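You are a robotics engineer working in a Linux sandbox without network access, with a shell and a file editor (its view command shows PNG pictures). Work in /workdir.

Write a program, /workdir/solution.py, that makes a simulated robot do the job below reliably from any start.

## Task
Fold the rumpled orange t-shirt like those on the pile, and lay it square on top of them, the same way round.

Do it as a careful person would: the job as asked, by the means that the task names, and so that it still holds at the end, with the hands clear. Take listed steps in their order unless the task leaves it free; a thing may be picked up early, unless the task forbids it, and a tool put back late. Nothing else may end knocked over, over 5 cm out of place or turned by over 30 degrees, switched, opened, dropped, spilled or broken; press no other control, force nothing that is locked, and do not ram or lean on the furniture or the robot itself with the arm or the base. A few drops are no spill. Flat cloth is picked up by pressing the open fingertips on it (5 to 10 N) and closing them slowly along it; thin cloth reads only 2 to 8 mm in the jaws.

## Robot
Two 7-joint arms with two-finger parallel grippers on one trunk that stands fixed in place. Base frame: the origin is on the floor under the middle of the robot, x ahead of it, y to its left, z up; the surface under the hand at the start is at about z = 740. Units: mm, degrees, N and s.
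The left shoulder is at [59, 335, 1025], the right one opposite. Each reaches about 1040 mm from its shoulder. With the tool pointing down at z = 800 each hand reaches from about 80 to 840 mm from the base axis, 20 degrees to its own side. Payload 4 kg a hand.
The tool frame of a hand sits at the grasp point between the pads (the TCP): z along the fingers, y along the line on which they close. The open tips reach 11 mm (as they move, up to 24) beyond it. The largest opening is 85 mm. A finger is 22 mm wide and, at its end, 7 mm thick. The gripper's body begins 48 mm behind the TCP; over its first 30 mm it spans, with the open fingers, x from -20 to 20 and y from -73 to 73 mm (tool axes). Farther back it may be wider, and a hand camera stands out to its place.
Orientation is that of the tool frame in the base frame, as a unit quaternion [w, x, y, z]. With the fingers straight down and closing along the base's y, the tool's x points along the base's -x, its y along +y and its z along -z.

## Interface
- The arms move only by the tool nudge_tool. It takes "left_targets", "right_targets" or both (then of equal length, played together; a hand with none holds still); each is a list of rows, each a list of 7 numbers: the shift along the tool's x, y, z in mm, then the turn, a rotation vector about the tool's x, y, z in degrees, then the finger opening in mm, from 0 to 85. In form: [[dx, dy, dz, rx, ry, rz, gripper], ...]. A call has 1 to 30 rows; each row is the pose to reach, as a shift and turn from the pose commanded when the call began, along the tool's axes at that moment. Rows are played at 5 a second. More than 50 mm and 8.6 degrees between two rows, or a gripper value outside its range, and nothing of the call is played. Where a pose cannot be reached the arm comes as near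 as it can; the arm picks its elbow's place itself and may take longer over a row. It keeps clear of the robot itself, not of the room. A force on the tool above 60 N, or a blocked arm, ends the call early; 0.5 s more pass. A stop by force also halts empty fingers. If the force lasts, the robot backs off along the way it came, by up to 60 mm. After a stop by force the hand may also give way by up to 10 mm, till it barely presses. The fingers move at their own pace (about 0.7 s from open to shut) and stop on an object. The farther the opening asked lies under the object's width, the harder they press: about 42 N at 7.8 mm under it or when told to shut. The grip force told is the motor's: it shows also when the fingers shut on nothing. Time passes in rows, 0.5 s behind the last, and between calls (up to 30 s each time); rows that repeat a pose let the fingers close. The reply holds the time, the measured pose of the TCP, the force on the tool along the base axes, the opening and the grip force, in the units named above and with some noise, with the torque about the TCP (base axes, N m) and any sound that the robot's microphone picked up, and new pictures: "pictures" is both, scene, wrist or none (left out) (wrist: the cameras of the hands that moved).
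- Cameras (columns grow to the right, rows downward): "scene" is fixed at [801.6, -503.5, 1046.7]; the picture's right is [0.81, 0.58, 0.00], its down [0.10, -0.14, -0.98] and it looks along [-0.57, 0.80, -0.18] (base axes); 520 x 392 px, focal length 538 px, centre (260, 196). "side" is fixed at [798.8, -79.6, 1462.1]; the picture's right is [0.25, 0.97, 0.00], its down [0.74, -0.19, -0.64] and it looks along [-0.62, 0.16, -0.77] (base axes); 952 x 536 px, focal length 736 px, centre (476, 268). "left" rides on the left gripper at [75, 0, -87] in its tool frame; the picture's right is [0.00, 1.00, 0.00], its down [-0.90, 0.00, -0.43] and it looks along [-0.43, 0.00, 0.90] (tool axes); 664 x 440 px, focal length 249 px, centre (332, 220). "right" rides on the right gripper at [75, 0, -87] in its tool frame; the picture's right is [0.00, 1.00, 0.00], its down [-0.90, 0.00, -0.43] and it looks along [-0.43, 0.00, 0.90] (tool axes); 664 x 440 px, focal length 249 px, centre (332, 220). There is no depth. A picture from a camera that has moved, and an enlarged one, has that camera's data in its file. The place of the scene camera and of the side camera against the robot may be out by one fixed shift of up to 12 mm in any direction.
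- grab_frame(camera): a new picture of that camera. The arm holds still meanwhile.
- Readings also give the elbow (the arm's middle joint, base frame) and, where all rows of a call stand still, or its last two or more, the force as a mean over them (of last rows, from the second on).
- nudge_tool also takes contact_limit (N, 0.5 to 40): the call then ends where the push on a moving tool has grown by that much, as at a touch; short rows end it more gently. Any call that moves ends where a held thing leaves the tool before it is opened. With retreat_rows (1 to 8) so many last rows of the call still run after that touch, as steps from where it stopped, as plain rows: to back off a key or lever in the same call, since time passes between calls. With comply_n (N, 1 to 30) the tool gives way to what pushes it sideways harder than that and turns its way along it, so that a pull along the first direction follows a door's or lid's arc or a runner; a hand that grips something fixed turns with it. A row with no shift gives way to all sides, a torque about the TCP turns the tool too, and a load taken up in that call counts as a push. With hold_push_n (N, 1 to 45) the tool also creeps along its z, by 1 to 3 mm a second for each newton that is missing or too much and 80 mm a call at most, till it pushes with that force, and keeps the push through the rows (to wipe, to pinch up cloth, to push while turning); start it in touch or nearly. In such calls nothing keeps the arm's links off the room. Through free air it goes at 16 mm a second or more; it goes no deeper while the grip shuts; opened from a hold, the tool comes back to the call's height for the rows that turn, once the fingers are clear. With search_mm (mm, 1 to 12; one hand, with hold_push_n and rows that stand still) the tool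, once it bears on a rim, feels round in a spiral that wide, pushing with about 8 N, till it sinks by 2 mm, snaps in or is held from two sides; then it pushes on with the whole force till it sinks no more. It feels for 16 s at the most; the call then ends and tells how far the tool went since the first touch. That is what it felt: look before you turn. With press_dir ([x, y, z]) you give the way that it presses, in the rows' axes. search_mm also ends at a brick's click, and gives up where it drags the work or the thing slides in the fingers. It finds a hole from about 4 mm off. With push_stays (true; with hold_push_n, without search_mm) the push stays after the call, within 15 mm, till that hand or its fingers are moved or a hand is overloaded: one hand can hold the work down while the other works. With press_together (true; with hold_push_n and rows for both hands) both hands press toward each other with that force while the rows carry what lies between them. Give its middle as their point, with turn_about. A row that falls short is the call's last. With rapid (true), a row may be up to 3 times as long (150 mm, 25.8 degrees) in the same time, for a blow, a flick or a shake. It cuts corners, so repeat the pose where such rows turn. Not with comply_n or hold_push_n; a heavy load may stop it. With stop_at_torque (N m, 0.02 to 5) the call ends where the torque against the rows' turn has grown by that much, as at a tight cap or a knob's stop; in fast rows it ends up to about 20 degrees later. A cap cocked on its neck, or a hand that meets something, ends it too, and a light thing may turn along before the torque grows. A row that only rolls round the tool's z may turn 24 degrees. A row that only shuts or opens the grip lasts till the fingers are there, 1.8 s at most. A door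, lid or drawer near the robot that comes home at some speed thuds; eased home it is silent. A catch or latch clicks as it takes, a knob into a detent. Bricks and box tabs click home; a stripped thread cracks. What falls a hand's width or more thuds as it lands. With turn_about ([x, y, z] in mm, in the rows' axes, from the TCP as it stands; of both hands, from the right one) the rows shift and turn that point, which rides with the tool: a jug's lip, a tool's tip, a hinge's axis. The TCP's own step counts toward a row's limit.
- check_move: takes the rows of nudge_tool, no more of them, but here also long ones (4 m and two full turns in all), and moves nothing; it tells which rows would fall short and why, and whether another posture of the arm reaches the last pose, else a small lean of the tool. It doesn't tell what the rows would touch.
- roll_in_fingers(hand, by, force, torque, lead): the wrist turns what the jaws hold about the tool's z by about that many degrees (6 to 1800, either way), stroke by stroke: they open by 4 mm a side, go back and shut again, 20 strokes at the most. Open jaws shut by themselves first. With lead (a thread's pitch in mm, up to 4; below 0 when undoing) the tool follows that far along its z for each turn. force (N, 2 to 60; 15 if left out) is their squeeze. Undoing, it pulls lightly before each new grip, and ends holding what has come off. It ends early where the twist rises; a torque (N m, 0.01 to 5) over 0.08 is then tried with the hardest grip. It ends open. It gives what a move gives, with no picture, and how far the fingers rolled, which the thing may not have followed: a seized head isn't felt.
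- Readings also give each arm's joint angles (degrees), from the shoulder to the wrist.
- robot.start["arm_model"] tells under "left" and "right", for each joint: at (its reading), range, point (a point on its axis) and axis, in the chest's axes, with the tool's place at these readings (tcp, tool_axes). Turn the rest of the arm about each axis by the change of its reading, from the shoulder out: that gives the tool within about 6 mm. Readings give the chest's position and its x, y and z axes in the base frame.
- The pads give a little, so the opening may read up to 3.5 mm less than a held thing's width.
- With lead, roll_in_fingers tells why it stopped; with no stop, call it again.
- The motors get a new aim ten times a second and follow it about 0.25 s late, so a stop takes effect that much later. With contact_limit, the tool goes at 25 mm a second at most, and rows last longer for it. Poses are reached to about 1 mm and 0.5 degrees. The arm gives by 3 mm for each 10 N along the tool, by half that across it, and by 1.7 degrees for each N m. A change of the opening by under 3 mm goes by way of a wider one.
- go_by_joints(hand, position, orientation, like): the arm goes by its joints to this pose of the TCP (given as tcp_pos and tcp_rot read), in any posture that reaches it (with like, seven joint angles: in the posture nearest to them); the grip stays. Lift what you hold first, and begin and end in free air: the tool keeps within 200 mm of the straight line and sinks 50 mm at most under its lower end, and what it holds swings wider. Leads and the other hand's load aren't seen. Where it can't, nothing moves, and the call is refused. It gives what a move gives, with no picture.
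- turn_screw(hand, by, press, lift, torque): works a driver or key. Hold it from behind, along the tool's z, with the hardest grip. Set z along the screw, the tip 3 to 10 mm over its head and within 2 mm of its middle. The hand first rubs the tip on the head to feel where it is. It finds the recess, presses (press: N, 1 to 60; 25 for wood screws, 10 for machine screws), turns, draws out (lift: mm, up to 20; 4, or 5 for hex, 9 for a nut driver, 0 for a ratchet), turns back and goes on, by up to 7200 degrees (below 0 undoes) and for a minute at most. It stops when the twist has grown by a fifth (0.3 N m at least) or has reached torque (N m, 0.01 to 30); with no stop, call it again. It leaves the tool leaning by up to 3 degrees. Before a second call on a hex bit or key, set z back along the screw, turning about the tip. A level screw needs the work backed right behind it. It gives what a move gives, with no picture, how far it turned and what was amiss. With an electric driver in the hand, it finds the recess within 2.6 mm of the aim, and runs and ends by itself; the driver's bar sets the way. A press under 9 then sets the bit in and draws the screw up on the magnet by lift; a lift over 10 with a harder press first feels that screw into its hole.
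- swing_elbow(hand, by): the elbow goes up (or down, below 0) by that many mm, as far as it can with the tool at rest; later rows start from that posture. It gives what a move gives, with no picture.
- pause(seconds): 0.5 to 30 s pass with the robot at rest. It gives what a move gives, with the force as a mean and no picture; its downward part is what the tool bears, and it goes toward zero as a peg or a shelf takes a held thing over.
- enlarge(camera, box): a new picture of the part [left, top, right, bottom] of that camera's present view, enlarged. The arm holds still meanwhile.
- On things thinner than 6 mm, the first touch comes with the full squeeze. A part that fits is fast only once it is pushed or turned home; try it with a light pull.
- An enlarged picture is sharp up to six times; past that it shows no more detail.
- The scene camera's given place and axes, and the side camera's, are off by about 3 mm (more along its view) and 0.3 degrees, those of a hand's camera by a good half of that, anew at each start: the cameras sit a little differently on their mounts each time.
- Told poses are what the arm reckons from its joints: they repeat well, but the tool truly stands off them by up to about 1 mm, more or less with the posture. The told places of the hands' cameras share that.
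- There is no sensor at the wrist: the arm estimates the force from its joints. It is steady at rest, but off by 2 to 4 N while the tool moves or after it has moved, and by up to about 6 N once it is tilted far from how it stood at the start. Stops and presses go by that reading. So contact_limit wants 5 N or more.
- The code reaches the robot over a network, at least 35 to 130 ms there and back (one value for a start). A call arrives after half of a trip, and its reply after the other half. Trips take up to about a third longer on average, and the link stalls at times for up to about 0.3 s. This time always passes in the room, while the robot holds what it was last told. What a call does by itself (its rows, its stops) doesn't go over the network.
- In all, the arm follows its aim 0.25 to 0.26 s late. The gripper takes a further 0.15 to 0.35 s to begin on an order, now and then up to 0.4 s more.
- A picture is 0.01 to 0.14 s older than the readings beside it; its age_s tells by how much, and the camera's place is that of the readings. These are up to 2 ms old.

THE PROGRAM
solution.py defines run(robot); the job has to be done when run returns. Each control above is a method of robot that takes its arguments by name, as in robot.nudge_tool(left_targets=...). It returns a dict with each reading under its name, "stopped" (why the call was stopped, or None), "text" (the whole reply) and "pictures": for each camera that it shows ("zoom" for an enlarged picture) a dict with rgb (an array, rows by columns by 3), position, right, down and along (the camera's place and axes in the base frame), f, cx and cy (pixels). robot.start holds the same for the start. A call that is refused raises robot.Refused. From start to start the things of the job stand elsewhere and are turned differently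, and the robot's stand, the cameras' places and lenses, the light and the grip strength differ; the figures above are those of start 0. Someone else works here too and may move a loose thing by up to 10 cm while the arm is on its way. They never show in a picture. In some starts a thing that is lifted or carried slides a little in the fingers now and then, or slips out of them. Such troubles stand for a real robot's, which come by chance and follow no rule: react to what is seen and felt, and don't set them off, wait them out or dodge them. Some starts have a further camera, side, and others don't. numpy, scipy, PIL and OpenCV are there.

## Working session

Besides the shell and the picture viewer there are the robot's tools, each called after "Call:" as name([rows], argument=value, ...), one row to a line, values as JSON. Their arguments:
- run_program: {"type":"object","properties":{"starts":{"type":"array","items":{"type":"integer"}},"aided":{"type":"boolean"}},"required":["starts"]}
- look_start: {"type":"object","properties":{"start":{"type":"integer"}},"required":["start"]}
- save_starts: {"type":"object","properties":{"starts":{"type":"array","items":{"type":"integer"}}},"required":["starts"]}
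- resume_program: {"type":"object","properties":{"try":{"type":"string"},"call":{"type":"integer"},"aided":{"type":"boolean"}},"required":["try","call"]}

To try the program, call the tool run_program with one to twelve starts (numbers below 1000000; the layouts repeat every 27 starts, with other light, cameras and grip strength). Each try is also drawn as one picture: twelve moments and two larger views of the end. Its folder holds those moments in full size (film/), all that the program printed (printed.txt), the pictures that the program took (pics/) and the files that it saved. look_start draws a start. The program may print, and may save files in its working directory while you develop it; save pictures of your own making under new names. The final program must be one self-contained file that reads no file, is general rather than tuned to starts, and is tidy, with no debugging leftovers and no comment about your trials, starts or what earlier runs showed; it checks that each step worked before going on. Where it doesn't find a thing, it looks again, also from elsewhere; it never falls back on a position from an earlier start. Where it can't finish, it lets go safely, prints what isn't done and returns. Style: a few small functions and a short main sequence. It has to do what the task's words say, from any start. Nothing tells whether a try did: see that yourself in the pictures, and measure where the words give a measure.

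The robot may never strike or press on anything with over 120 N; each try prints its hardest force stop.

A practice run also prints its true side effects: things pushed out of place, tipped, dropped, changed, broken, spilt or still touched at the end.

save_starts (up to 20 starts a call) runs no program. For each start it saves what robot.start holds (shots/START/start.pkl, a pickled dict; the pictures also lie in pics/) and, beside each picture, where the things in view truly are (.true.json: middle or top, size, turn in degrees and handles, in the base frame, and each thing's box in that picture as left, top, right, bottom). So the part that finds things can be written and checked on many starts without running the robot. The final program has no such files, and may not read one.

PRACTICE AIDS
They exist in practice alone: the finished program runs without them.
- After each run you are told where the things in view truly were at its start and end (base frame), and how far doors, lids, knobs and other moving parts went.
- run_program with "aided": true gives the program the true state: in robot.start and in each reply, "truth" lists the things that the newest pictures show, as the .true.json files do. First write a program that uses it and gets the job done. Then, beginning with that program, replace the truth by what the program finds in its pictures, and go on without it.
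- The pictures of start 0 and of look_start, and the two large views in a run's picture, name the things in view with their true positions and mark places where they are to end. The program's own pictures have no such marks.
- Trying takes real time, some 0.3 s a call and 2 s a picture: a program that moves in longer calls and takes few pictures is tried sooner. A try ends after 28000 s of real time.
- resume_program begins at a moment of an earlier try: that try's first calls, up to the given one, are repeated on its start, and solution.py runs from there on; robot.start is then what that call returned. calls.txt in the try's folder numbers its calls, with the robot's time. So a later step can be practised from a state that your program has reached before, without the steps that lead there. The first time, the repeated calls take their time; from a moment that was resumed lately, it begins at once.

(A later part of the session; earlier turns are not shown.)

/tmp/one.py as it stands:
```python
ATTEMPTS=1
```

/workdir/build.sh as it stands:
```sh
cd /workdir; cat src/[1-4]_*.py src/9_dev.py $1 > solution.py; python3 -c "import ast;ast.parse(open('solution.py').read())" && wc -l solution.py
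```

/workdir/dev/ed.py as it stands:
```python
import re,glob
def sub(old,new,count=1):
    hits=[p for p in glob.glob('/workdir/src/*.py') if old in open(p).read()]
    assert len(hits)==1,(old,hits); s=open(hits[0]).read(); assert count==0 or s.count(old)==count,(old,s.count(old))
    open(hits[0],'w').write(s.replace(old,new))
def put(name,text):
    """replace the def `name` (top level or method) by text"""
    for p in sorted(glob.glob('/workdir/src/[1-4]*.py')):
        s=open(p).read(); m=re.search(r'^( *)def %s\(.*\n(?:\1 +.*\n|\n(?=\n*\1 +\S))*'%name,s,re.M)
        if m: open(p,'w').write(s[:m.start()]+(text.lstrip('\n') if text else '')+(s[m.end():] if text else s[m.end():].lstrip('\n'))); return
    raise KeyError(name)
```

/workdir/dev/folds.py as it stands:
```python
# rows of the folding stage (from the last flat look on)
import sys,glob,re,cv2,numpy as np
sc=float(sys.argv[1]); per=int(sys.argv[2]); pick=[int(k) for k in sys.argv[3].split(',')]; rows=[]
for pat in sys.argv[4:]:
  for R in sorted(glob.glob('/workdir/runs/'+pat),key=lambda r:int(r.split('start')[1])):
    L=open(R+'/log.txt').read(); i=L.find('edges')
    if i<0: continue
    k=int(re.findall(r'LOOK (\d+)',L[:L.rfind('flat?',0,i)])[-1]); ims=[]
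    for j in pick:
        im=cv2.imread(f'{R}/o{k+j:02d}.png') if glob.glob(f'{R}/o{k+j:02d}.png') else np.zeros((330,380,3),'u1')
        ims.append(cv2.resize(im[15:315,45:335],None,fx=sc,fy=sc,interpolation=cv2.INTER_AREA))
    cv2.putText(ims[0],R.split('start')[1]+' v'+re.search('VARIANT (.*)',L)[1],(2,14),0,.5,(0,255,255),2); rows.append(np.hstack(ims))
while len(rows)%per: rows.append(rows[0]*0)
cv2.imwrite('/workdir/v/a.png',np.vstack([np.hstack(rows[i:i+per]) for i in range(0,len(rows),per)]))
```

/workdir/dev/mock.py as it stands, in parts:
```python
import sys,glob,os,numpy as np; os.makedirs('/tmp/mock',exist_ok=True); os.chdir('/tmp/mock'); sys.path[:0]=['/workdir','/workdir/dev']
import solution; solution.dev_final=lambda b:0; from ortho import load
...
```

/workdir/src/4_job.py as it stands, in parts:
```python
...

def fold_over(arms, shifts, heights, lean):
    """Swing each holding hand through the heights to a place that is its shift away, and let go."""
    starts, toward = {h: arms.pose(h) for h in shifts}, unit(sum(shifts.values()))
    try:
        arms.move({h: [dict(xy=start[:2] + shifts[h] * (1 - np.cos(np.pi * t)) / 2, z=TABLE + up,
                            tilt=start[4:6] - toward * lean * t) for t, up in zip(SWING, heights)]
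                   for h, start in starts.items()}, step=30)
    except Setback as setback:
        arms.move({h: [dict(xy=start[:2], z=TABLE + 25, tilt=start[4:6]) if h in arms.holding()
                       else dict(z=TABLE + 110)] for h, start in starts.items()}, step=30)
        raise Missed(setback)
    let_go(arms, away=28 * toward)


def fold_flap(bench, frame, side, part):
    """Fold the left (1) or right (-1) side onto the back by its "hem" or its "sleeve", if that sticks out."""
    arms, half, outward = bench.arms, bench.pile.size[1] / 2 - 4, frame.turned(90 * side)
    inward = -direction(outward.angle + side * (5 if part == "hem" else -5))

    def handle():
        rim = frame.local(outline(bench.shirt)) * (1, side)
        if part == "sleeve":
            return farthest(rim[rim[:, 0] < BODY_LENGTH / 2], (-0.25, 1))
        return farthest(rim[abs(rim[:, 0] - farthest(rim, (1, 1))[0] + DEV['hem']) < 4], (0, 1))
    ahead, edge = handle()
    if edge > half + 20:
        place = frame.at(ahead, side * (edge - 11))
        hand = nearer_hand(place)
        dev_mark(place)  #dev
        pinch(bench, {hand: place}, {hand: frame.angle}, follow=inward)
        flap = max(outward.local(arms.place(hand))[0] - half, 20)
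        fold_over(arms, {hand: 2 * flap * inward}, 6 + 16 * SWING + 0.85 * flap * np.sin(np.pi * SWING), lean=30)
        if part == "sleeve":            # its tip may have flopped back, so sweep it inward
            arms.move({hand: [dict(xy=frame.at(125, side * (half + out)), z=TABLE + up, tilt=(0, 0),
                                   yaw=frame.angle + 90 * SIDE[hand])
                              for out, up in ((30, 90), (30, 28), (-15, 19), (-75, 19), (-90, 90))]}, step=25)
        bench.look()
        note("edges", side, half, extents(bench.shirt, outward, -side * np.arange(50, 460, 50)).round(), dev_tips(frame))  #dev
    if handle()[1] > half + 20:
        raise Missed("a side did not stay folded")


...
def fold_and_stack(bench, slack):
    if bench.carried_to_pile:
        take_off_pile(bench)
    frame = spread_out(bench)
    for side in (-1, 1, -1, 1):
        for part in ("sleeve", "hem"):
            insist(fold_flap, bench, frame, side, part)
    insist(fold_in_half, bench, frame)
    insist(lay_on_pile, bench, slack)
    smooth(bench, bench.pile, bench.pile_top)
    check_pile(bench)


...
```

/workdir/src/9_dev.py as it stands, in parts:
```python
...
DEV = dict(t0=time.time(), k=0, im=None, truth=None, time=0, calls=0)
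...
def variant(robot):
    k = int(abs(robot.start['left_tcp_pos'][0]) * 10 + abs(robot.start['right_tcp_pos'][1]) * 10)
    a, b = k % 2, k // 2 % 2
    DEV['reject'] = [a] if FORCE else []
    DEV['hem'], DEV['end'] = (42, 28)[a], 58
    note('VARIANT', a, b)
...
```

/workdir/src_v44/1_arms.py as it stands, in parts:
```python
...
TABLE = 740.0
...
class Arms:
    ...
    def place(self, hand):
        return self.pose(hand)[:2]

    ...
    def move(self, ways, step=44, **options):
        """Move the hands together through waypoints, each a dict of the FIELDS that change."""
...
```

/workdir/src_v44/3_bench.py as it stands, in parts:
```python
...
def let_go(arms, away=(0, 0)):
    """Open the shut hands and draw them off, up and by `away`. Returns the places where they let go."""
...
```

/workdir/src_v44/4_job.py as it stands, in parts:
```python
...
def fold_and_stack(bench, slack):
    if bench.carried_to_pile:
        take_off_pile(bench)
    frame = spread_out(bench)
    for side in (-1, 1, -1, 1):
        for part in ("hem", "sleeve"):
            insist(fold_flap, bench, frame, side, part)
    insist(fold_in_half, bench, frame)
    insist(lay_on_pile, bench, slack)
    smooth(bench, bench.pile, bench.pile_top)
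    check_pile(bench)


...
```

Call:
run_program(starts=[29,31,32,34,35,36,38,40,41,43,44,45], aided=true)

```text
start 29: the program ran to its end; ended at 190 s after 82 calls; force stops 0; side effects: none; picture: runs/045_start29/film.png
truly, at the start (base frame, mm): orange t-shirt middle [551.0, 86.0, 764.0], its own corners (two of the hem, then the upper outer ends) [[487.0, 58.0, 741.0], [511.0, 68.0, 742.0], [594.0, 49.0, 741.0], [451.0, 173.0, 741.0]], the middle of its top edge [583.0, 145.0, 742.0], 21% lying open; folded orange t-shirt middle [504.0, 452.0, 771.0], turned -112.0 degrees; folded orange t-shirt middle [514.0, 455.0, 750.0], turned -114.0 degrees
truly, at the end (base frame, mm): orange t-shirt middle [524.0, -18.0, 749.0], its own corners (two of the hem, then the upper outer ends) [[730.0, 107.0, 742.0], [753.0, -49.0, 765.0], [441.0, -33.0, 761.0], [426.0, 8.0, 753.0]], the middle of its top edge [312.0, -18.0, 742.0], 52% lying open
Setback: the sides are not folded straight
Not done: the shirt does not lie neatly folded on the pile.

start 31: the program ran to its end; ended at 228 s after 100 calls; force stops 0; side effects: none; picture: runs/045_start31/film.png
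truly, at the start (base frame, mm): orange t-shirt middle [557.0, -25.0, 764.0], its own corners (two of the hem, then the upper outer ends) [[489.0, -37.0, 741.0], [514.0, -34.0, 742.0], [591.0, -71.0, 741.0], [481.0, 83.0, 741.0]], the middle of its top edge [603.0, 25.0, 742.0], 21% lying open; folded orange t-shirt middle [576.0, 413.0, 771.0], turned -106.0 degrees; folded orange t-shirt middle [586.0, 412.0, 750.0], turned -108.0 degrees
truly, at the end (base frame, mm): orange t-shirt middle [700.0, -70.0, 753.0], its own corners (two of the hem, then the upper outer ends) [[804.0, 25.0, 761.0], [805.0, -136.0, 758.0], [658.0, -67.0, 747.0], [687.0, -58.0, 745.0]], the middle of its top edge [788.0, -69.0, 746.0], 28% lying open
Setback: the folded shirt is not like those on the pile
Not done: the shirt does not lie neatly folded on the pile.

start 32: the program ran to its end; ended at 169 s after 82 calls; force stops 0; side effects: none; picture: runs/045_start32/film.png
truly, at the start (base frame, mm): orange t-shirt middle [446.0, 75.0, 764.0], its own corners (two of the hem, then the upper outer ends) [[380.0, 53.0, 741.0], [405.0, 61.0, 742.0], [486.0, 35.0, 741.0], [354.0, 171.0, 741.0]], the middle of its top edge [483.0, 131.0, 742.0], 21% lying open; folded orange t-shirt middle [377.0, 320.0, 771.0], turned -90.0 degrees; folded orange t-shirt middle [386.0, 323.0, 750.0], turned -92.0 degrees; green plug middle [471.0, -441.0, 746.0], turned -90.0 degrees
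truly, at the end (base frame, mm): orange t-shirt middle [492.0, -109.0, 749.0], its own corners (two of the hem, then the upper outer ends) [[702.0, 4.0, 752.0], [697.0, -196.0, 762.0], [402.0, -146.0, 767.0], [399.0, -73.0, 753.0]], the middle of its top edge [281.0, -103.0, 742.0], 50% lying open
Setback: the sides are not folded straight
Not done: the shirt does not lie neatly folded on the pile.

start 34: the program ran to its end; ended at 285 s after 127 calls; force stops 0; side effects: none; picture: runs/045_start34/film.png
truly, at the start (base frame, mm): orange t-shirt middle [559.0, 86.0, 764.0], its own corners (two of the hem, then the upper outer ends) [[491.0, 72.0, 741.0], [517.0, 76.0, 742.0], [594.0, 42.0, 741.0], [479.0, 192.0, 741.0]], the middle of its top edge [603.0, 137.0, 742.0], 21% lying open; folded orange t-shirt middle [462.0, 475.0, 771.0], turned -90.0 degrees; green plug middle [571.0, -391.0, 746.0], turned -90.0 degrees; folded orange t-shirt middle [471.0, 479.0, 750.0], turned -92.0 degrees
truly, at the end (base frame, mm): orange t-shirt middle [461.0, 471.0, 793.0], its own corners (two of the hem, then the upper outer ends) [[580.0, 529.0, 794.0], [551.0, 384.0, 785.0], [454.0, 474.0, 796.0], [456.0, 493.0, 786.0]], the middle of its top edge [563.0, 460.0, 787.0], 28% lying open; folded orange t-shirt middle [462.0, 475.0, 771.0], turned -90.0 degrees; folded orange t-shirt middle [471.0, 479.0, 750.0], turned -92.0 degrees
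truly, parts that move: brown mailer right inner wall turns from 90 (shut) to 0 (open) degrees: 0 at the start, 0 to 0 on the way, 0 at the end; brown mailer right wall top turns from 90 (shut) to 0 (open) degrees: 0 at the start, 0 to 0 on the way, 0 at the end; brown mailer right front ear turns from 90 (shut) to 0 (open) degrees: -0 at the start, -0 to -0 on the way, -0 at the end; brown mailer right outer wall turns from 90 (shut) to 0 (open) degrees: -0 at the start, -0 to -0 on the way, -0 at the end; brown mailer right back ear turns from 90 (shut) to 0 (open) degrees: 0 at the start, 0 to 0 on the way, 0 at the end; brown mailer front wall turns from 90 (shut) to 0 (open) degrees: 0 at the start, 0 to 0 on the way, 0 at the end; brown mailer right lid wing turns from 90 (shut) to 0 (open) degrees: 0 at the start, 0 to 0 on the way, 0 at the end; brown mailer back wall turns from 90 (shut) to 0 (open) degrees: -0 at the start, -0 to -0 on the way, -0 at the end
Trying again: a side did not stay folded

start 35: the program ran to its end; ended at 229 s after 100 calls; force stops 0; side effects: none; picture: runs/045_start35/film.png
truly, at the start (base frame, mm): orange t-shirt middle [551.0, -149.0, 764.0], its own corners (two of the hem, then the upper outer ends) [[490.0, -181.0, 741.0], [513.0, -170.0, 742.0], [597.0, -182.0, 741.0], [445.0, -70.0, 741.0]], the middle of its top edge [579.0, -87.0, 742.0], 21% lying open; folded orange t-shirt middle [529.0, 209.0, 771.0], turned -64.0 degrees; folded orange t-shirt middle [536.0, 217.0, 750.0], turned -67.0 degrees; green plug middle [571.0, -591.0, 746.0], turned -90.0 degrees; sensor carton middle [590.0, 478.0, 750.0], turned -76.0 degrees
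truly, at the end (base frame, mm): orange t-shirt middle [649.0, -251.0, 753.0], its own corners (two of the hem, then the upper outer ends) [[724.0, -77.0, 742.0], [734.0, -319.0, 752.0], [644.0, -250.0, 752.0], [651.0, -262.0, 752.0]], the middle of its top edge [749.0, -259.0, 747.0], 30% lying open
Setback: the folded shirt is not like those on the pile
Not done: the shirt does not lie neatly folded on the pile.

start 36: the program ran to its end; ended at 182 s after 82 calls; force stops 0; side effects: none; picture: runs/045_start36/film.png
truly, at the start (base frame, mm): orange t-shirt middle [566.0, 96.0, 764.0], its own corners (two of the hem, then the upper outer ends) [[500.0, 77.0, 741.0], [525.0, 83.0, 742.0], [605.0, 55.0, 741.0], [478.0, 195.0, 741.0]], the middle of its top edge [606.0, 151.0, 742.0], 20% lying open; folded orange t-shirt middle [489.0, 441.0, 771.0], turned -79.0 degrees; folded orange t-shirt middle [501.0, 454.0, 750.0], turned -82.0 degrees; sensor carton middle [590.0, 678.0, 750.0], turned -76.0 degrees
truly, at the end (base frame, mm): orange t-shirt middle [523.0, -23.0, 750.0], its own corners (two of the hem, then the upper outer ends) [[723.0, 103.0, 742.0], [740.0, -72.0, 764.0], [445.0, -52.0, 759.0], [402.0, -52.0, 780.0]], the middle of its top edge [314.0, -36.0, 742.0], 49% lying open
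Setback: the sides are not folded straight
Not done: the shirt does not lie neatly folded on the pile.

start 38: the program ran to its end; ended at 308 s after 126 calls; force stops 0; side effects: none; picture: runs/045_start38/film.png
truly, at the start (base frame, mm): orange t-shirt middle [362.0, 130.0, 764.0], its own corners (two of the hem, then the upper outer ends) [[295.0, 148.0, 741.0], [320.0, 140.0, 742.0], [374.0, 75.0, 741.0], [338.0, 260.0, 741.0]], the middle of its top edge [424.0, 157.0, 742.0], 21% lying open; folded orange t-shirt middle [388.0, 510.0, 771.0], turned -85.0 degrees; folded orange t-shirt middle [401.0, 518.0, 750.0], turned -88.0 degrees; green plug middle [471.0, -341.0, 746.0], turned -90.0 degrees
truly, at the end (base frame, mm): orange t-shirt middle [371.0, 511.0, 793.0], its own corners (two of the hem, then the upper outer ends) [[491.0, 545.0, 792.0], [479.0, 466.0, 795.0], [344.0, 468.0, 786.0], [367.0, 540.0, 799.0]], the middle of its top edge [472.0, 506.0, 787.0], 30% lying open
truly, parts that move: brown mailer right inner wall turns from 90 (shut) to 0 (open) degrees: 0 at the start, 0 to 0 on the way, 0 at the end; brown mailer right wall top turns from 90 (shut) to 0 (open) degrees: 0 at the start, 0 to 0 on the way, 0 at the end; brown mailer right front ear turns from 90 (shut) to 0 (open) degrees: -0 at the start, -0 to -0 on the way, -0 at the end; brown mailer right outer wall turns from 90 (shut) to 0 (open) degrees: -0 at the start, -0 to -0 on the way, -0 at the end

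start 40: the program ran to its end; ended at 285 s after 127 calls; force stops 0; side effects: none; picture: runs/045_start40/film.png
truly, at the start (base frame, mm): orange t-shirt middle [481.0, -15.0, 764.0], its own corners (two of the hem, then the upper outer ends) [[415.0, -35.0, 741.0], [439.0, -29.0, 742.0], [520.0, -55.0, 741.0], [390.0, 82.0, 741.0]], the middle of its top edge [519.0, 41.0, 742.0], 20% lying open; green plug middle [521.0, -441.0, 746.0], turned -90.0 degrees; folded orange t-shirt middle [395.0, 428.0, 771.0], turned -90.0 degrees; folded orange t-shirt middle [404.0, 431.0, 750.0], turned -93.0 degrees
truly, at the end (base frame, mm): orange t-shirt middle [381.0, 419.0, 794.0], its own corners (two of the hem, then the upper outer ends) [[480.0, 478.0, 793.0], [460.0, 393.0, 791.0], [356.0, 388.0, 786.0], [352.0, 476.0, 787.0]], the middle of its top edge [488.0, 423.0, 787.0], 27% lying open; folded orange t-shirt middle [395.0, 428.0, 771.0], turned -90.0 degrees; folded orange t-shirt middle [404.0, 431.0, 750.0], turned -93.0 degrees
truly, parts that move: brown mailer right inner wall turns from 90 (shut) to 0 (open) degrees: 0 at the start, 0 to 0 on the way, 0 at the end; brown mailer right wall top turns from 90 (shut) to 0 (open) degrees: 0 at the start, 0 to 0 on the way, 0 at the end; brown mailer right front ear turns from 90 (shut) to 0 (open) degrees: -0 at the start, -0 to -0 on the way, -0 at the end; brown mailer right outer wall turns from 90 (shut) to 0 (open) degrees: -0 at the start, -0 to -0 on the way, -0 at the end; brown mailer right back ear turns from 90 (shut) to 0 (open) degrees: 0 at the start, 0 to 0 on the way, 0 at the end; brown mailer front wall turns from 90 (shut) to 0 (open) degrees: 0 at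 the start, 0 to 0 on the way, 0 at the end; brown mailer right lid wing turns from 90 (shut) to 0 (open) degrees: 0 at the start, 0 to 0 on the way, 0 at the end; brown mailer back wall turns from 90 (shut) to 0 (open) degrees: -0 at the start, -0 to -0 on the way, -0 at the end
Trying again: a side did not stay folded

start 41: the program ran to its end; ended at 237 s after 101 calls; force stops 0; side effects: none; picture: runs/045_start41/film.png
truly, at the start (base frame, mm): orange t-shirt middle [549.0, -193.0, 764.0], its own corners (two of the hem, then the upper outer ends) [[480.0, -191.0, 741.0], [506.0, -193.0, 742.0], [573.0, -244.0, 741.0], [496.0, -72.0, 741.0]], the middle of its top edge [604.0, -153.0, 742.0], 21% lying open; folded orange t-shirt middle [506.0, 69.0, 771.0], turned -95.0 degrees; folded orange t-shirt middle [515.0, 68.0, 750.0], turned -97.0 degrees; green plug middle [571.0, -691.0, 746.0], turned -90.0 degrees
truly, at the end (base frame, mm): orange t-shirt middle [658.0, -348.0, 753.0], its own corners (two of the hem, then the upper outer ends) [[741.0, -195.0, 742.0], [764.0, -405.0, 755.0], [622.0, -384.0, 747.0], [641.0, -302.0, 745.0]], the middle of its top edge [754.0, -353.0, 748.0], 30% lying open
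Setback: the folded shirt is not like those on the pile
Not done: the shirt does not lie neatly folded on the pile.

start 43: the program ran to its end; ended at 278 s after 115 calls; force stops 0; side effects: none; picture: runs/045_start43/film.png
truly, at the start (base frame, mm): orange t-shirt middle [544.0, 53.0, 764.0], its own corners (two of the hem, then the upper outer ends) [[478.0, 34.0, 741.0], [503.0, 40.0, 742.0], [583.0, 12.0, 741.0], [456.0, 152.0, 741.0]], the middle of its top edge [584.0, 108.0, 742.0], 21% lying open; folded orange t-shirt middle [478.0, 334.0, 771.0], turned -115.0 degrees; folded orange t-shirt middle [488.0, 339.0, 750.0], turned -118.0 degrees
truly, at the end (base frame, mm): orange t-shirt middle [487.0, 344.0, 795.0], its own corners (two of the hem, then the upper outer ends) [[599.0, 317.0, 791.0], [496.0, 237.0, 799.0], [420.0, 316.0, 787.0], [506.0, 376.0, 790.0]], the middle of its top edge [571.0, 281.0, 789.0], 24% lying open; folded orange t-shirt middle [478.0, 334.0, 771.0], turned -115.0 degrees; folded orange t-shirt middle [488.0, 339.0, 750.0], turned -118.0 degrees
truly, parts that move: brown mailer right inner wall turns from 90 (shut) to 0 (open) degrees: 0 at the start, 0 to 0 on the way, 0 at the end; brown mailer right wall top turns from 90 (shut) to 0 (open) degrees: 0 at the start, 0 to 0 on the way, 0 at the end; brown mailer right outer wall turns from 90 (shut) to 0 (open) degrees: -0 at the start, -0 to -0 on the way, -0 at the end; brown mailer right back ear turns from 90 (shut) to 0 (open) degrees: 0 at the start, 0 to 0 on the way, 0 at the end; brown mailer right front ear turns from 90 (shut) to 0 (open) degrees: -0 at the start, -0 to -0 on the way, -0 at the end; brown mailer right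 lid wing turns from 90 (shut) to 0 (open) degrees: 0 at the start, 0 to 0 on the way, 0 at the end; brown mailer lid turns from 90 (shut) to 0 (open) degrees: -0 at the start, -0 to -0 on the way, -0 at the end; brown mailer tuck flap turns from 90 (shut) to 0 (open) degrees: -0 at the start, -0 to -0 on the way, -0 at the end

start 44: the program ran to its end; ended at 178 s after 82 calls; force stops 0; side effects: none; picture: runs/045_start44/film.png
truly, at the start (base frame, mm): orange t-shirt middle [576.0, -16.0, 764.0], its own corners (two of the hem, then the upper outer ends) [[518.0, -53.0, 741.0], [540.0, -40.0, 742.0], [625.0, -44.0, 741.0], [463.0, 54.0, 741.0]], the middle of its top edge [598.0, 48.0, 742.0], 20% lying open; folded orange t-shirt middle [557.0, 295.0, 771.0], turned -86.0 degrees; folded orange t-shirt middle [568.0, 302.0, 750.0], turned -89.0 degrees
truly, at the end (base frame, mm): orange t-shirt middle [525.0, -148.0, 750.0], its own corners (two of the hem, then the upper outer ends) [[723.0, -28.0, 742.0], [720.0, -249.0, 742.0], [439.0, -187.0, 761.0], [391.0, -110.0, 758.0]], the middle of its top edge [314.0, -144.0, 742.0], 47% lying open
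Setback: the sides are not folded straight
Not done: the shirt does not lie neatly folded on the pile.

start 45: the program ran to its end; ended at 328 s after 137 calls; force stops 0; side effects: none; picture: runs/045_start45/film.png
truly, at the start (base frame, mm): orange t-shirt middle [431.0, 76.0, 764.0], its own corners (two of the hem, then the upper outer ends) [[361.0, 73.0, 741.0], [387.0, 74.0, 742.0], [458.0, 27.0, 741.0], [369.0, 193.0, 741.0]], the middle of its top edge [482.0, 120.0, 742.0], 21% lying open; folded orange t-shirt middle [441.0, 501.0, 771.0], turned -92.0 degrees; folded orange t-shirt middle [450.0, 503.0, 750.0], turned -94.0 degrees; green plug middle [521.0, -341.0, 746.0], turned -90.0 degrees
truly, at the end (base frame, mm): orange t-shirt middle [430.0, 508.0, 795.0], its own corners (two of the hem, then the upper outer ends) [[529.0, 586.0, 792.0], [510.0, 402.0, 788.0], [406.0, 465.0, 786.0], [416.0, 546.0, 791.0]], the middle of its top edge [538.0, 513.0, 788.0], 26% lying open; folded orange t-shirt middle [441.0, 501.0, 771.0], turned -92.0 degrees
truly, parts that move: brown mailer right inner wall turns from 90 (shut) to 0 (open) degrees: 0 at the start, 0 to 0 on the way, 0 at the end
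Trying again: a side did not stay folded
```

```bash
cd /workdir && python3 dev/folds.py 0.7 2 1,2,3,4 '045_*'
```

```text
(no output)
```

View /workdir/v/a.png

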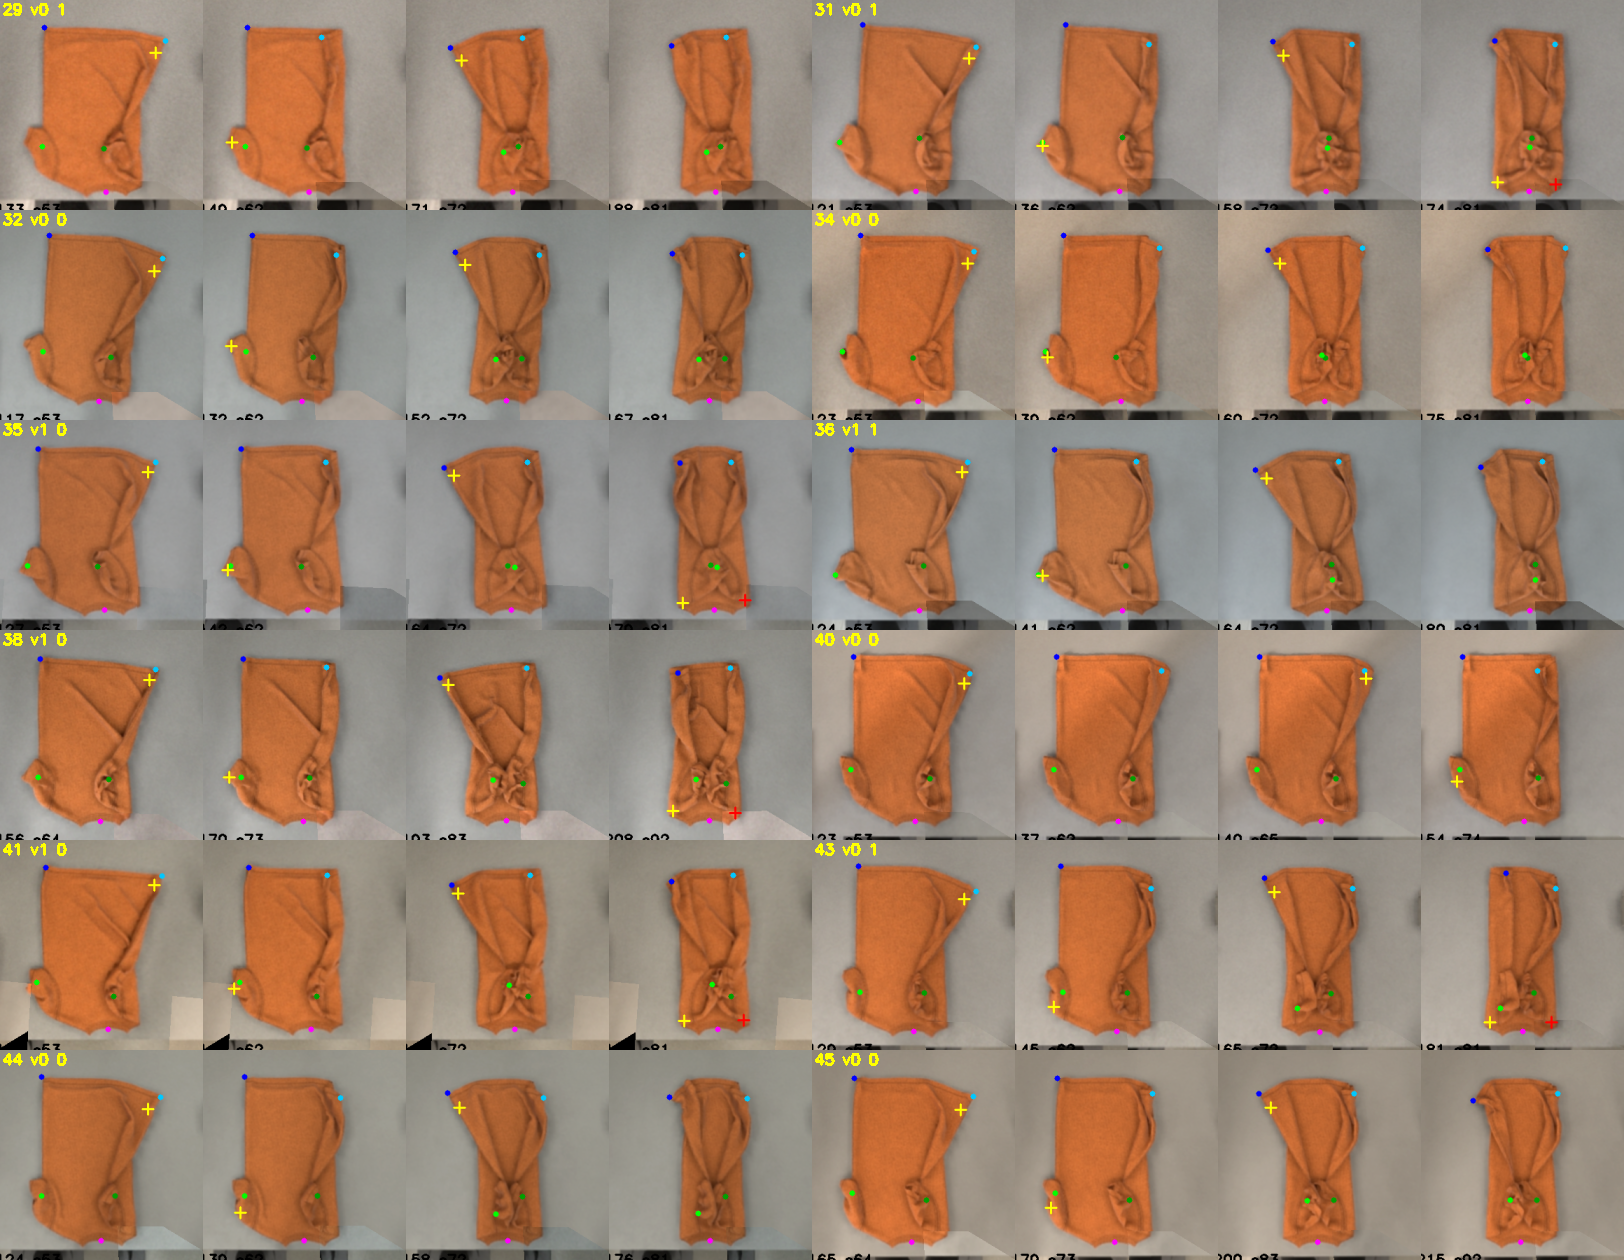

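```bash
cd /workdir && cat > /tmp/e.py <<'EOF'
import sys; sys.path.insert(0,'/workdir/dev')
from ed import *
sub('''for part in ("sleeve", "hem"):''','''for part in ("hem", "sleeve"):''')
sub('''DEV['hem'], DEV['end'] = (42, 28)[a], 58''','''DEV['hem'], DEV['end'], DEV['over'], DEV['low'] = 30, 58, (6, 12)[b], a''')
sub('''[0] - half, 20)''','''[0] - half, 20) + DEV['over'] * (part == "hem")''')
sub('''lean=30)
''','''lean=30, low=DEV['low'] and part == "hem")
''')
sub('''def fold_over(arms, shifts, heights, lean):''','''def fold_over(arms, shifts, heights, lean, low=False):''')
sub('''    let_go(arms, away=28 * toward)''','''    if low:
        arms.move({h: [dict(grip=32)] for h in shifts})
        arms.move({h: [dict(xy=arms.place(h) + d * toward, z=TABLE + up) for d, up in ((15, 17), (50, 17), (60, 100))] for h in shifts}, step=25)
    let_go(arms, away=28 * toward)''')
EOF
python3 /tmp/e.py && sh build.sh /tmp/one.py && python3 dev/mock.py 026_start1 2>&1 | tail -3
```

```text
919 solution.py
026_start1 returned
```

Call:
run_program(starts=[29,31,32,34,35,36,38,40,41,43,44,45], aided=true)

```text
start 29: the program ran to its end; ended at 309 s after 128 calls; force stops 0; side effects: none; picture: runs/046_start29/film.png
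truly, at the start (base frame, mm): orange t-shirt middle [551.0, 86.0, 764.0], its own corners (two of the hem, then the upper outer ends) [[487.0, 58.0, 741.0], [511.0, 68.0, 742.0], [594.0, 49.0, 741.0], [451.0, 173.0, 741.0]], the middle of its top edge [583.0, 145.0, 742.0], 21% lying open; folded orange t-shirt middle [504.0, 452.0, 771.0], turned -112.0 degrees; folded orange t-shirt middle [514.0, 455.0, 750.0], turned -114.0 degrees
truly, at the end (base frame, mm): orange t-shirt middle [473.0, 446.0, 792.0], its own corners (two of the hem, then the upper outer ends) [[388.0, 382.0, 763.0], [551.0, 362.0, 783.0], [467.0, 449.0, 794.0], [479.0, 496.0, 792.0]], the middle of its top edge [596.0, 409.0, 783.0], 30% lying open; folded orange t-shirt middle [504.0, 452.0, 771.0], turned -112.0 degrees; folded orange t-shirt middle [514.0, 455.0, 750.0], turned -114.0 degrees
truly, parts that move: brown mailer right inner wall turns from 90 (shut) to 0 (open) degrees: 0 at the start, 0 to 0 on the way, 0 at the end; brown mailer right wall top turns from 90 (shut) to 0 (open) degrees: 0 at the start, 0 to 0 on the way, 0 at the end; brown mailer right outer wall turns from 90 (shut) to 0 (open) degrees: -0 at the start, -0 to -0 on the way, -0 at the end; brown mailer right front ear turns from 90 (shut) to 0 (open) degrees: -0 at the start, -0 to -0 on the way, -0 at the end; brown mailer right back ear turns from 90 (shut) to 0 (open) degrees: 0 at the start, 0 to 0 on the way, 0 at the end; brown mailer right lid wing turns from 90 (shut) to 0 (open) degrees: 0 at the start, 0 to 0 on the way, 0 at the end; brown mailer front wall turns from 90 (shut) to 0 (open) degrees: 0 at the start, 0 to 0 on the way, 0 at the end; brown mailer lid turns from 90 (shut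) to 0 (open) degrees: -0 at the start, -0 to -0 on the way, -0 at the end
Trying again: the folded shirt was not caught
Setback: the shirt does not lie square on the pile
Not done: the shirt does not lie neatly folded on the pile.

start 31: the program ran to its end; ended at 279 s after 115 calls; force stops 0; side effects: none; picture: runs/046_start31/film.png
truly, at the start (base frame, mm): orange t-shirt middle [557.0, -25.0, 764.0], its own corners (two of the hem, then the upper outer ends) [[489.0, -37.0, 741.0], [514.0, -34.0, 742.0], [591.0, -71.0, 741.0], [481.0, 83.0, 741.0]], the middle of its top edge [603.0, 25.0, 742.0], 21% lying open; folded orange t-shirt middle [576.0, 413.0, 771.0], turned -106.0 degrees; folded orange t-shirt middle [586.0, 412.0, 750.0], turned -108.0 degrees
truly, at the end (base frame, mm): orange t-shirt middle [572.0, 411.0, 794.0], its own corners (two of the hem, then the upper outer ends) [[695.0, 404.0, 801.0], [667.0, 347.0, 795.0], [528.0, 411.0, 786.0], [540.0, 441.0, 786.0]], the middle of its top edge [673.0, 388.0, 789.0], 27% lying open; folded orange t-shirt middle [576.0, 413.0, 771.0], turned -106.0 degrees; folded orange t-shirt middle [586.0, 412.0, 750.0], turned -108.0 degrees
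truly, parts that move: brown mailer right inner wall turns from 90 (shut) to 0 (open) degrees: 0 at the start, 0 to 0 on the way, 0 at the end; brown mailer right wall top turns from 90 (shut) to 0 (open) degrees: 0 at the start, 0 to 0 on the way, 0 at the end; brown mailer right outer wall turns from 90 (shut) to 0 (open) degrees: -0 at the start, -0 to -0 on the way, -0 at the end; brown mailer right front ear turns from 90 (shut) to 0 (open) degrees: -0 at the start, -0 to -0 on the way, -0 at the end; brown mailer right back ear turns from 90 (shut) to 0 (open) degrees: 0 at the start, 0 to 0 on the way, 0 at the end; brown mailer right lid wing turns from 90 (shut) to 0 (open) degrees: 0 at the start, 0 to 0 on the way, 0 at the end; brown mailer front wall turns from 90 (shut) to 0 (open) degrees: 0 at the start, 0 to 0 on the way, 0 at the end; brown mailer back wall turns from 90 (shut) to 0 (open) degrees: -0 at the start, -0 to -0 on the way, -0 at the end

start 32: the program ran to its end; ended at 292 s after 126 calls; force stops 0; side effects: none; picture: runs/046_start32/film.png
truly, at the start (base frame, mm): orange t-shirt middle [446.0, 75.0, 764.0], its own corners (two of the hem, then the upper outer ends) [[380.0, 53.0, 741.0], [405.0, 61.0, 742.0], [486.0, 35.0, 741.0], [354.0, 171.0, 741.0]], the middle of its top edge [483.0, 131.0, 742.0], 21% lying open; folded orange t-shirt middle [377.0, 320.0, 771.0], turned -90.0 degrees; folded orange t-shirt middle [386.0, 323.0, 750.0], turned -92.0 degrees; green plug middle [471.0, -441.0, 746.0], turned -90.0 degrees
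truly, at the end (base frame, mm): orange t-shirt middle [372.0, 318.0, 794.0], its own corners (two of the hem, then the upper outer ends) [[489.0, 331.0, 792.0], [478.0, 287.0, 790.0], [325.0, 331.0, 794.0], [331.0, 366.0, 791.0]], the middle of its top edge [488.0, 310.0, 789.0], 26% lying open; folded orange t-shirt middle [377.0, 320.0, 771.0], turned -90.0 degrees; folded orange t-shirt middle [386.0, 323.0, 750.0], turned -92.0 degrees
truly, parts that move: brown mailer right inner wall turns from 90 (shut) to 0 (open) degrees: 0 at the start, 0 to 0 on the way, 0 at the end; brown mailer right wall top turns from 90 (shut) to 0 (open) degrees: 0 at the start, 0 to 0 on the way, 0 at the end; brown mailer right front ear turns from 90 (shut) to 0 (open) degrees: -0 at the start, -0 to -0 on the way, -0 at the end; brown mailer right outer wall turns from 90 (shut) to 0 (open) degrees: -0 at the start, -0 to -0 on the way, -0 at the end; brown mailer right back ear turns from 90 (shut) to 0 (open) degrees: 0 at the start, 0 to 0 on the way, 0 at the end; brown mailer right lid wing turns from 90 (shut) to 0 (open) degrees: 0 at the start, 0 to 0 on the way, 0 at the end; brown mailer back wall turns from 90 (shut) to 0 (open) degrees: -0 at the start, -0 to -0 on the way, -0 at the end; brown mailer lid turns from 90 (shut) to 0 (open) degrees: -0 at the start, -0 to -0 on the way, -0 at the end

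start 34: the program ran to its end; ended at 228 s after 100 calls; force stops 0; side effects: none; picture: runs/046_start34/film.png
truly, at the start (base frame, mm): orange t-shirt middle [559.0, 86.0, 764.0], its own corners (two of the hem, then the upper outer ends) [[491.0, 72.0, 741.0], [517.0, 76.0, 742.0], [594.0, 42.0, 741.0], [479.0, 192.0, 741.0]], the middle of its top edge [603.0, 137.0, 742.0], 21% lying open; folded orange t-shirt middle [462.0, 475.0, 771.0], turned -90.0 degrees; green plug middle [571.0, -391.0, 746.0], turned -90.0 degrees; folded orange t-shirt middle [471.0, 479.0, 750.0], turned -92.0 degrees
truly, at the end (base frame, mm): orange t-shirt middle [672.0, 7.0, 751.0], its own corners (two of the hem, then the upper outer ends) [[781.0, 24.0, 753.0], [781.0, -23.0, 749.0], [663.0, 19.0, 745.0], [628.0, 45.0, 754.0]], the middle of its top edge [787.0, 14.0, 753.0], 29% lying open
Setback: the folded shirt is not like those on the pile
Not done: the shirt does not lie neatly folded on the pile.

start 35: the program ran to its end; ended at 275 s after 114 calls; force stops 0; side effects: none; picture: runs/046_start35/film.png
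truly, at the start (base frame, mm): orange t-shirt middle [551.0, -149.0, 764.0], its own corners (two of the hem, then the upper outer ends) [[490.0, -181.0, 741.0], [513.0, -170.0, 742.0], [597.0, -182.0, 741.0], [445.0, -70.0, 741.0]], the middle of its top edge [579.0, -87.0, 742.0], 21% lying open; folded orange t-shirt middle [529.0, 209.0, 771.0], turned -64.0 degrees; folded orange t-shirt middle [536.0, 217.0, 750.0], turned -67.0 degrees; green plug middle [571.0, -591.0, 746.0], turned -90.0 degrees; sensor carton middle [590.0, 478.0, 750.0], turned -76.0 degrees
truly, at the end (base frame, mm): orange t-shirt middle [521.0, 214.0, 792.0], its own corners (two of the hem, then the upper outer ends) [[608.0, 276.0, 791.0], [650.0, 220.0, 791.0], [497.0, 204.0, 789.0], [523.0, 211.0, 786.0]], the middle of its top edge [623.0, 259.0, 788.0], 29% lying open; folded orange t-shirt middle [529.0, 209.0, 771.0], turned -64.0 degrees; folded orange t-shirt middle [536.0, 217.0, 750.0], turned -67.0 degrees
truly, parts that move: brown mailer right inner wall turns from 90 (shut) to 0 (open) degrees: 0 at the start, 0 to 0 on the way, 0 at the end; brown mailer right wall top turns from 90 (shut) to 0 (open) degrees: 0 at the start, 0 to 0 on the way, 0 at the end; brown mailer right outer wall turns from 90 (shut) to 0 (open) degrees: -0 at the start, -0 to -0 on the way, -0 at the end; brown mailer right front ear turns from 90 (shut) to 0 (open) degrees: -0 at the start, -0 to -0 on the way, -0 at the end; brown mailer right back ear turns from 90 (shut) to 0 (open) degrees: 0 at the start, 0 to 0 on the way, 0 at the end; brown mailer right lid wing turns from 90 (shut) to 0 (open) degrees: 0 at the start, 0 to 0 on the way, 0 at the end; brown mailer back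 wall turns from 90 (shut) to 0 (open) degrees: -0 at the start, -0 to -0 on the way, -0 at the end; brown mailer lid turns from 90 (shut) to 0 (open) degrees: -0 at the start, -0 to -0 on the way, -0 at the end

start 36: the program ran to its end; ended at 234 s after 100 calls; force stops 0; side effects: none; picture: runs/046_start36/film.png
truly, at the start (base frame, mm): orange t-shirt middle [566.0, 96.0, 764.0], its own corners (two of the hem, then the upper outer ends) [[500.0, 77.0, 741.0], [525.0, 83.0, 742.0], [605.0, 55.0, 741.0], [478.0, 195.0, 741.0]], the middle of its top edge [606.0, 151.0, 742.0], 20% lying open; folded orange t-shirt middle [489.0, 441.0, 771.0], turned -79.0 degrees; folded orange t-shirt middle [501.0, 454.0, 750.0], turned -82.0 degrees; sensor carton middle [590.0, 678.0, 750.0], turned -76.0 degrees
truly, at the end (base frame, mm): orange t-shirt middle [676.0, -25.0, 752.0], its own corners (two of the hem, then the upper outer ends) [[805.0, 1.0, 752.0], [785.0, -52.0, 750.0], [651.0, -9.0, 755.0], [634.0, 11.0, 750.0]], the middle of its top edge [789.0, -17.0, 753.0], 28% lying open; folded orange t-shirt middle [489.0, 441.0, 771.0], turned -79.0 degrees
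Setback: the folded shirt is not like those on the pile
Not done: the shirt does not lie neatly folded on the pile.

start 38: the program ran to its end; ended at 297 s after 126 calls; force stops 0; side effects: none; picture: runs/046_start38/film.png
truly, at the start (base frame, mm): orange t-shirt middle [362.0, 130.0, 764.0], its own corners (two of the hem, then the upper outer ends) [[295.0, 148.0, 741.0], [320.0, 140.0, 742.0], [374.0, 75.0, 741.0], [338.0, 260.0, 741.0]], the middle of its top edge [424.0, 157.0, 742.0], 21% lying open; folded orange t-shirt middle [388.0, 510.0, 771.0], turned -85.0 degrees; folded orange t-shirt middle [401.0, 518.0, 750.0], turned -88.0 degrees; green plug middle [471.0, -341.0, 746.0], turned -90.0 degrees
truly, at the end (base frame, mm): orange t-shirt middle [398.0, 509.0, 794.0], its own corners (two of the hem, then the upper outer ends) [[500.0, 528.0, 795.0], [500.0, 475.0, 790.0], [377.0, 496.0, 786.0], [371.0, 558.0, 797.0]], the middle of its top edge [517.0, 511.0, 788.0], 26% lying open; folded orange t-shirt middle [388.0, 510.0, 771.0], turned -85.0 degrees
truly, parts that move: brown mailer right inner wall turns from 90 (shut) to 0 (open) degrees: 0 at the start, 0 to 0 on the way, 0 at the end; brown mailer right wall top turns from 90 (shut) to 0 (open) degrees: 0 at the start, 0 to 0 on the way, 0 at the end; brown mailer right front ear turns from 90 (shut) to 0 (open) degrees: -0 at the start, -0 to -0 on the way, -0 at the end; brown mailer right outer wall turns from 90 (shut) to 0 (open) degrees: -0 at the start, -0 to -0 on the way, -0 at the end

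start 40: the program ran to its end; ended at 263 s after 115 calls; force stops 0; side effects: none; picture: runs/046_start40/film.png
truly, at the start (base frame, mm): orange t-shirt middle [481.0, -15.0, 764.0], its own corners (two of the hem, then the upper outer ends) [[415.0, -35.0, 741.0], [439.0, -29.0, 742.0], [520.0, -55.0, 741.0], [390.0, 82.0, 741.0]], the middle of its top edge [519.0, 41.0, 742.0], 20% lying open; green plug middle [521.0, -441.0, 746.0], turned -90.0 degrees; folded orange t-shirt middle [395.0, 428.0, 771.0], turned -90.0 degrees; folded orange t-shirt middle [404.0, 431.0, 750.0], turned -93.0 degrees
truly, at the end (base frame, mm): orange t-shirt middle [387.0, 427.0, 793.0], its own corners (two of the hem, then the upper outer ends) [[523.0, 466.0, 795.0], [505.0, 389.0, 791.0], [354.0, 430.0, 790.0], [347.0, 464.0, 786.0]], the middle of its top edge [501.0, 426.0, 794.0], 28% lying open; folded orange t-shirt middle [395.0, 428.0, 771.0], turned -90.0 degrees; folded orange t-shirt middle [404.0, 431.0, 750.0], turned -93.0 degrees
truly, parts that move: brown mailer right inner wall turns from 90 (shut) to 0 (open) degrees: 0 at the start, 0 to 0 on the way, 0 at the end; brown mailer right wall top turns from 90 (shut) to 0 (open) degrees: 0 at the start, 0 to 0 on the way, 0 at the end; brown mailer right front ear turns from 90 (shut) to 0 (open) degrees: -0 at the start, -0 to -0 on the way, -0 at the end; brown mailer right outer wall turns from 90 (shut) to 0 (open) degrees: -0 at the start, -0 to -0 on the way, -0 at the end; brown mailer right back ear turns from 90 (shut) to 0 (open) degrees: 0 at the start, 0 to 0 on the way, 0 at the end; brown mailer front wall turns from 90 (shut) to 0 (open) degrees: 0 at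 the start, 0 to 0 on the way, 0 at the end; brown mailer right lid wing turns from 90 (shut) to 0 (open) degrees: 0 at the start, 0 to 0 on the way, 0 at the end; brown mailer back wall turns from 90 (shut) to 0 (open) degrees: -0 at the start, -0 to -0 on the way, -0 at the end

start 41: the program ran to its end; ended at 325 s after 128 calls; force stops 0; side effects: none; picture: runs/046_start41/film.png
truly, at the start (base frame, mm): orange t-shirt middle [549.0, -193.0, 764.0], its own corners (two of the hem, then the upper outer ends) [[480.0, -191.0, 741.0], [506.0, -193.0, 742.0], [573.0, -244.0, 741.0], [496.0, -72.0, 741.0]], the middle of its top edge [604.0, -153.0, 742.0], 21% lying open; folded orange t-shirt middle [506.0, 69.0, 771.0], turned -95.0 degrees; folded orange t-shirt middle [515.0, 68.0, 750.0], turned -97.0 degrees; green plug middle [571.0, -691.0, 746.0], turned -90.0 degrees
truly, at the end (base frame, mm): orange t-shirt middle [500.0, 66.0, 794.0], its own corners (two of the hem, then the upper outer ends) [[614.0, 75.0, 795.0], [610.0, 21.0, 793.0], [475.0, 37.0, 786.0], [480.0, 72.0, 786.0]], the middle of its top edge [606.0, 55.0, 794.0], 27% lying open; folded orange t-shirt middle [506.0, 69.0, 771.0], turned -95.0 degrees; folded orange t-shirt middle [515.0, 68.0, 750.0], turned -97.0 degrees
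truly, parts that move: brown mailer right inner wall turns from 90 (shut) to 0 (open) degrees: 0 at the start, 0 to 0 on the way, 0 at the end; brown mailer right wall top turns from 90 (shut) to 0 (open) degrees: 0 at the start, 0 to 0 on the way, 0 at the end; brown mailer right outer wall turns from 90 (shut) to 0 (open) degrees: -0 at the start, -0 to -0 on the way, -0 at the end; brown mailer right front ear turns from 90 (shut) to 0 (open) degrees: -0 at the start, -0 to -0 on the way, -0 at the end; brown mailer right back ear turns from 90 (shut) to 0 (open) degrees: 0 at the start, 0 to 0 on the way, 0 at the end; brown mailer right lid wing turns from 90 (shut) to 0 (open) degrees: 0 at the start, 0 to 0 on the way, 0 at the end; brown mailer back wall turns from 90 (shut) to 0 (open) degrees: -0 at the start, -0 to -0 on the way, -0 at the end; brown mailer lid turns from 90 (shut) to 0 (open) degrees: -0 at the start, -0 to -0 on the way, -0 at the end

start 43: the program ran to its end; ended at 300 s after 126 calls; force stops 0; side effects: none; picture: runs/046_start43/film.png
truly, at the start (base frame, mm): orange t-shirt middle [544.0, 53.0, 764.0], its own corners (two of the hem, then the upper outer ends) [[478.0, 34.0, 741.0], [503.0, 40.0, 742.0], [583.0, 12.0, 741.0], [456.0, 152.0, 741.0]], the middle of its top edge [584.0, 108.0, 742.0], 21% lying open; folded orange t-shirt middle [478.0, 334.0, 771.0], turned -115.0 degrees; folded orange t-shirt middle [488.0, 339.0, 750.0], turned -118.0 degrees
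truly, at the end (base frame, mm): orange t-shirt middle [463.0, 331.0, 795.0], its own corners (two of the hem, then the upper outer ends) [[563.0, 310.0, 789.0], [528.0, 233.0, 798.0], [439.0, 353.0, 787.0], [440.0, 379.0, 792.0]], the middle of its top edge [564.0, 273.0, 794.0], 26% lying open; folded orange t-shirt middle [478.0, 334.0, 771.0], turned -115.0 degrees; folded orange t-shirt middle [488.0, 339.0, 750.0], turned -118.0 degrees
truly, parts that move: brown mailer right inner wall turns from 90 (shut) to 0 (open) degrees: 0 at the start, 0 to 0 on the way, 0 at the end; brown mailer right wall top turns from 90 (shut) to 0 (open) degrees: 0 at the start, 0 to 0 on the way, 0 at the end; brown mailer right outer wall turns from 90 (shut) to 0 (open) degrees: -0 at the start, -0 to -0 on the way, -0 at the end; brown mailer right front ear turns from 90 (shut) to 0 (open) degrees: -0 at the start, -0 to -0 on the way, -0 at the end; brown mailer right back ear turns from 90 (shut) to 0 (open) degrees: 0 at the start, 0 to 0 on the way, 0 at the end; brown mailer right lid wing turns from 90 (shut) to 0 (open) degrees: 0 at the start, 0 to 0 on the way, 0 at the end; brown mailer lid turns from 90 (shut) to 0 (open) degrees: -0 at the start, -0 to -0 on the way, -0 at the end; brown mailer tuck flap turns from 90 (shut) to 0 (open) degrees: -0 at the start, -0 to -0 on the way, -0 at the end

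start 44: the program ran to its end; ended at 276 s after 115 calls; force stops 0; side effects: none; picture: runs/046_start44/film.png
truly, at the start (base frame, mm): orange t-shirt middle [576.0, -16.0, 764.0], its own corners (two of the hem, then the upper outer ends) [[518.0, -53.0, 741.0], [540.0, -40.0, 742.0], [625.0, -44.0, 741.0], [463.0, 54.0, 741.0]], the middle of its top edge [598.0, 48.0, 742.0], 20% lying open; folded orange t-shirt middle [557.0, 295.0, 771.0], turned -86.0 degrees; folded orange t-shirt middle [568.0, 302.0, 750.0], turned -89.0 degrees
truly, at the end (base frame, mm): orange t-shirt middle [552.0, 293.0, 793.0], its own corners (two of the hem, then the upper outer ends) [[677.0, 321.0, 792.0], [681.0, 254.0, 799.0], [529.0, 291.0, 795.0], [516.0, 324.0, 786.0]], the middle of its top edge [657.0, 310.0, 792.0], 28% lying open; folded orange t-shirt middle [557.0, 295.0, 771.0], turned -86.0 degrees; folded orange t-shirt middle [568.0, 302.0, 750.0], turned -89.0 degrees
truly, parts that move: brown mailer right inner wall turns from 90 (shut) to 0 (open) degrees: 0 at the start, 0 to 0 on the way, 0 at the end; brown mailer right wall top turns from 90 (shut) to 0 (open) degrees: 0 at the start, 0 to 0 on the way, 0 at the end; brown mailer right outer wall turns from 90 (shut) to 0 (open) degrees: -0 at the start, -0 to -0 on the way, -0 at the end; brown mailer right front ear turns from 90 (shut) to 0 (open) degrees: -0 at the start, -0 to -0 on the way, -0 at the end; brown mailer right back ear turns from 90 (shut) to 0 (open) degrees: 0 at the start, 0 to 0 on the way, 0 at the end; brown mailer right lid wing turns from 90 (shut) to 0 (open) degrees: 0 at the start, 0 to 0 on the way, 0 at the end; brown mailer lid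 turns from 90 (shut) to 0 (open) degrees: -0 at the start, -0 to -0 on the way, -0 at the end; brown mailer tuck flap turns from 90 (shut) to 0 (open) degrees: -0 at the start, -0 to -0 on the way, -0 at the end

start 45: the program ran to its end; ended at 304 s after 125 calls; force stops 0; side effects: none; picture: runs/046_start45/film.png
truly, at the start (base frame, mm): orange t-shirt middle [431.0, 76.0, 764.0], its own corners (two of the hem, then the upper outer ends) [[361.0, 73.0, 741.0], [387.0, 74.0, 742.0], [458.0, 27.0, 741.0], [369.0, 193.0, 741.0]], the middle of its top edge [482.0, 120.0, 742.0], 21% lying open; folded orange t-shirt middle [441.0, 501.0, 771.0], turned -92.0 degrees; folded orange t-shirt middle [450.0, 503.0, 750.0], turned -94.0 degrees; green plug middle [521.0, -341.0, 746.0], turned -90.0 degrees
truly, at the end (base frame, mm): orange t-shirt middle [432.0, 502.0, 793.0], its own corners (two of the hem, then the upper outer ends) [[553.0, 504.0, 794.0], [541.0, 471.0, 796.0], [392.0, 465.0, 787.0], [410.0, 538.0, 787.0]], the middle of its top edge [538.0, 501.0, 797.0], 27% lying open
truly, parts that move: brown mailer right inner wall turns from 90 (shut) to 0 (open) degrees: 0 at the start, 0 to 0 on the way, 0 at the end; brown mailer right wall top turns from 90 (shut) to 0 (open) degrees: 0 at the start, 0 to 0 on the way, 0 at the end; brown mailer right front ear turns from 90 (shut) to 0 (open) degrees: -0 at the start, -0 to -0 on the way, -0 at the end
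```

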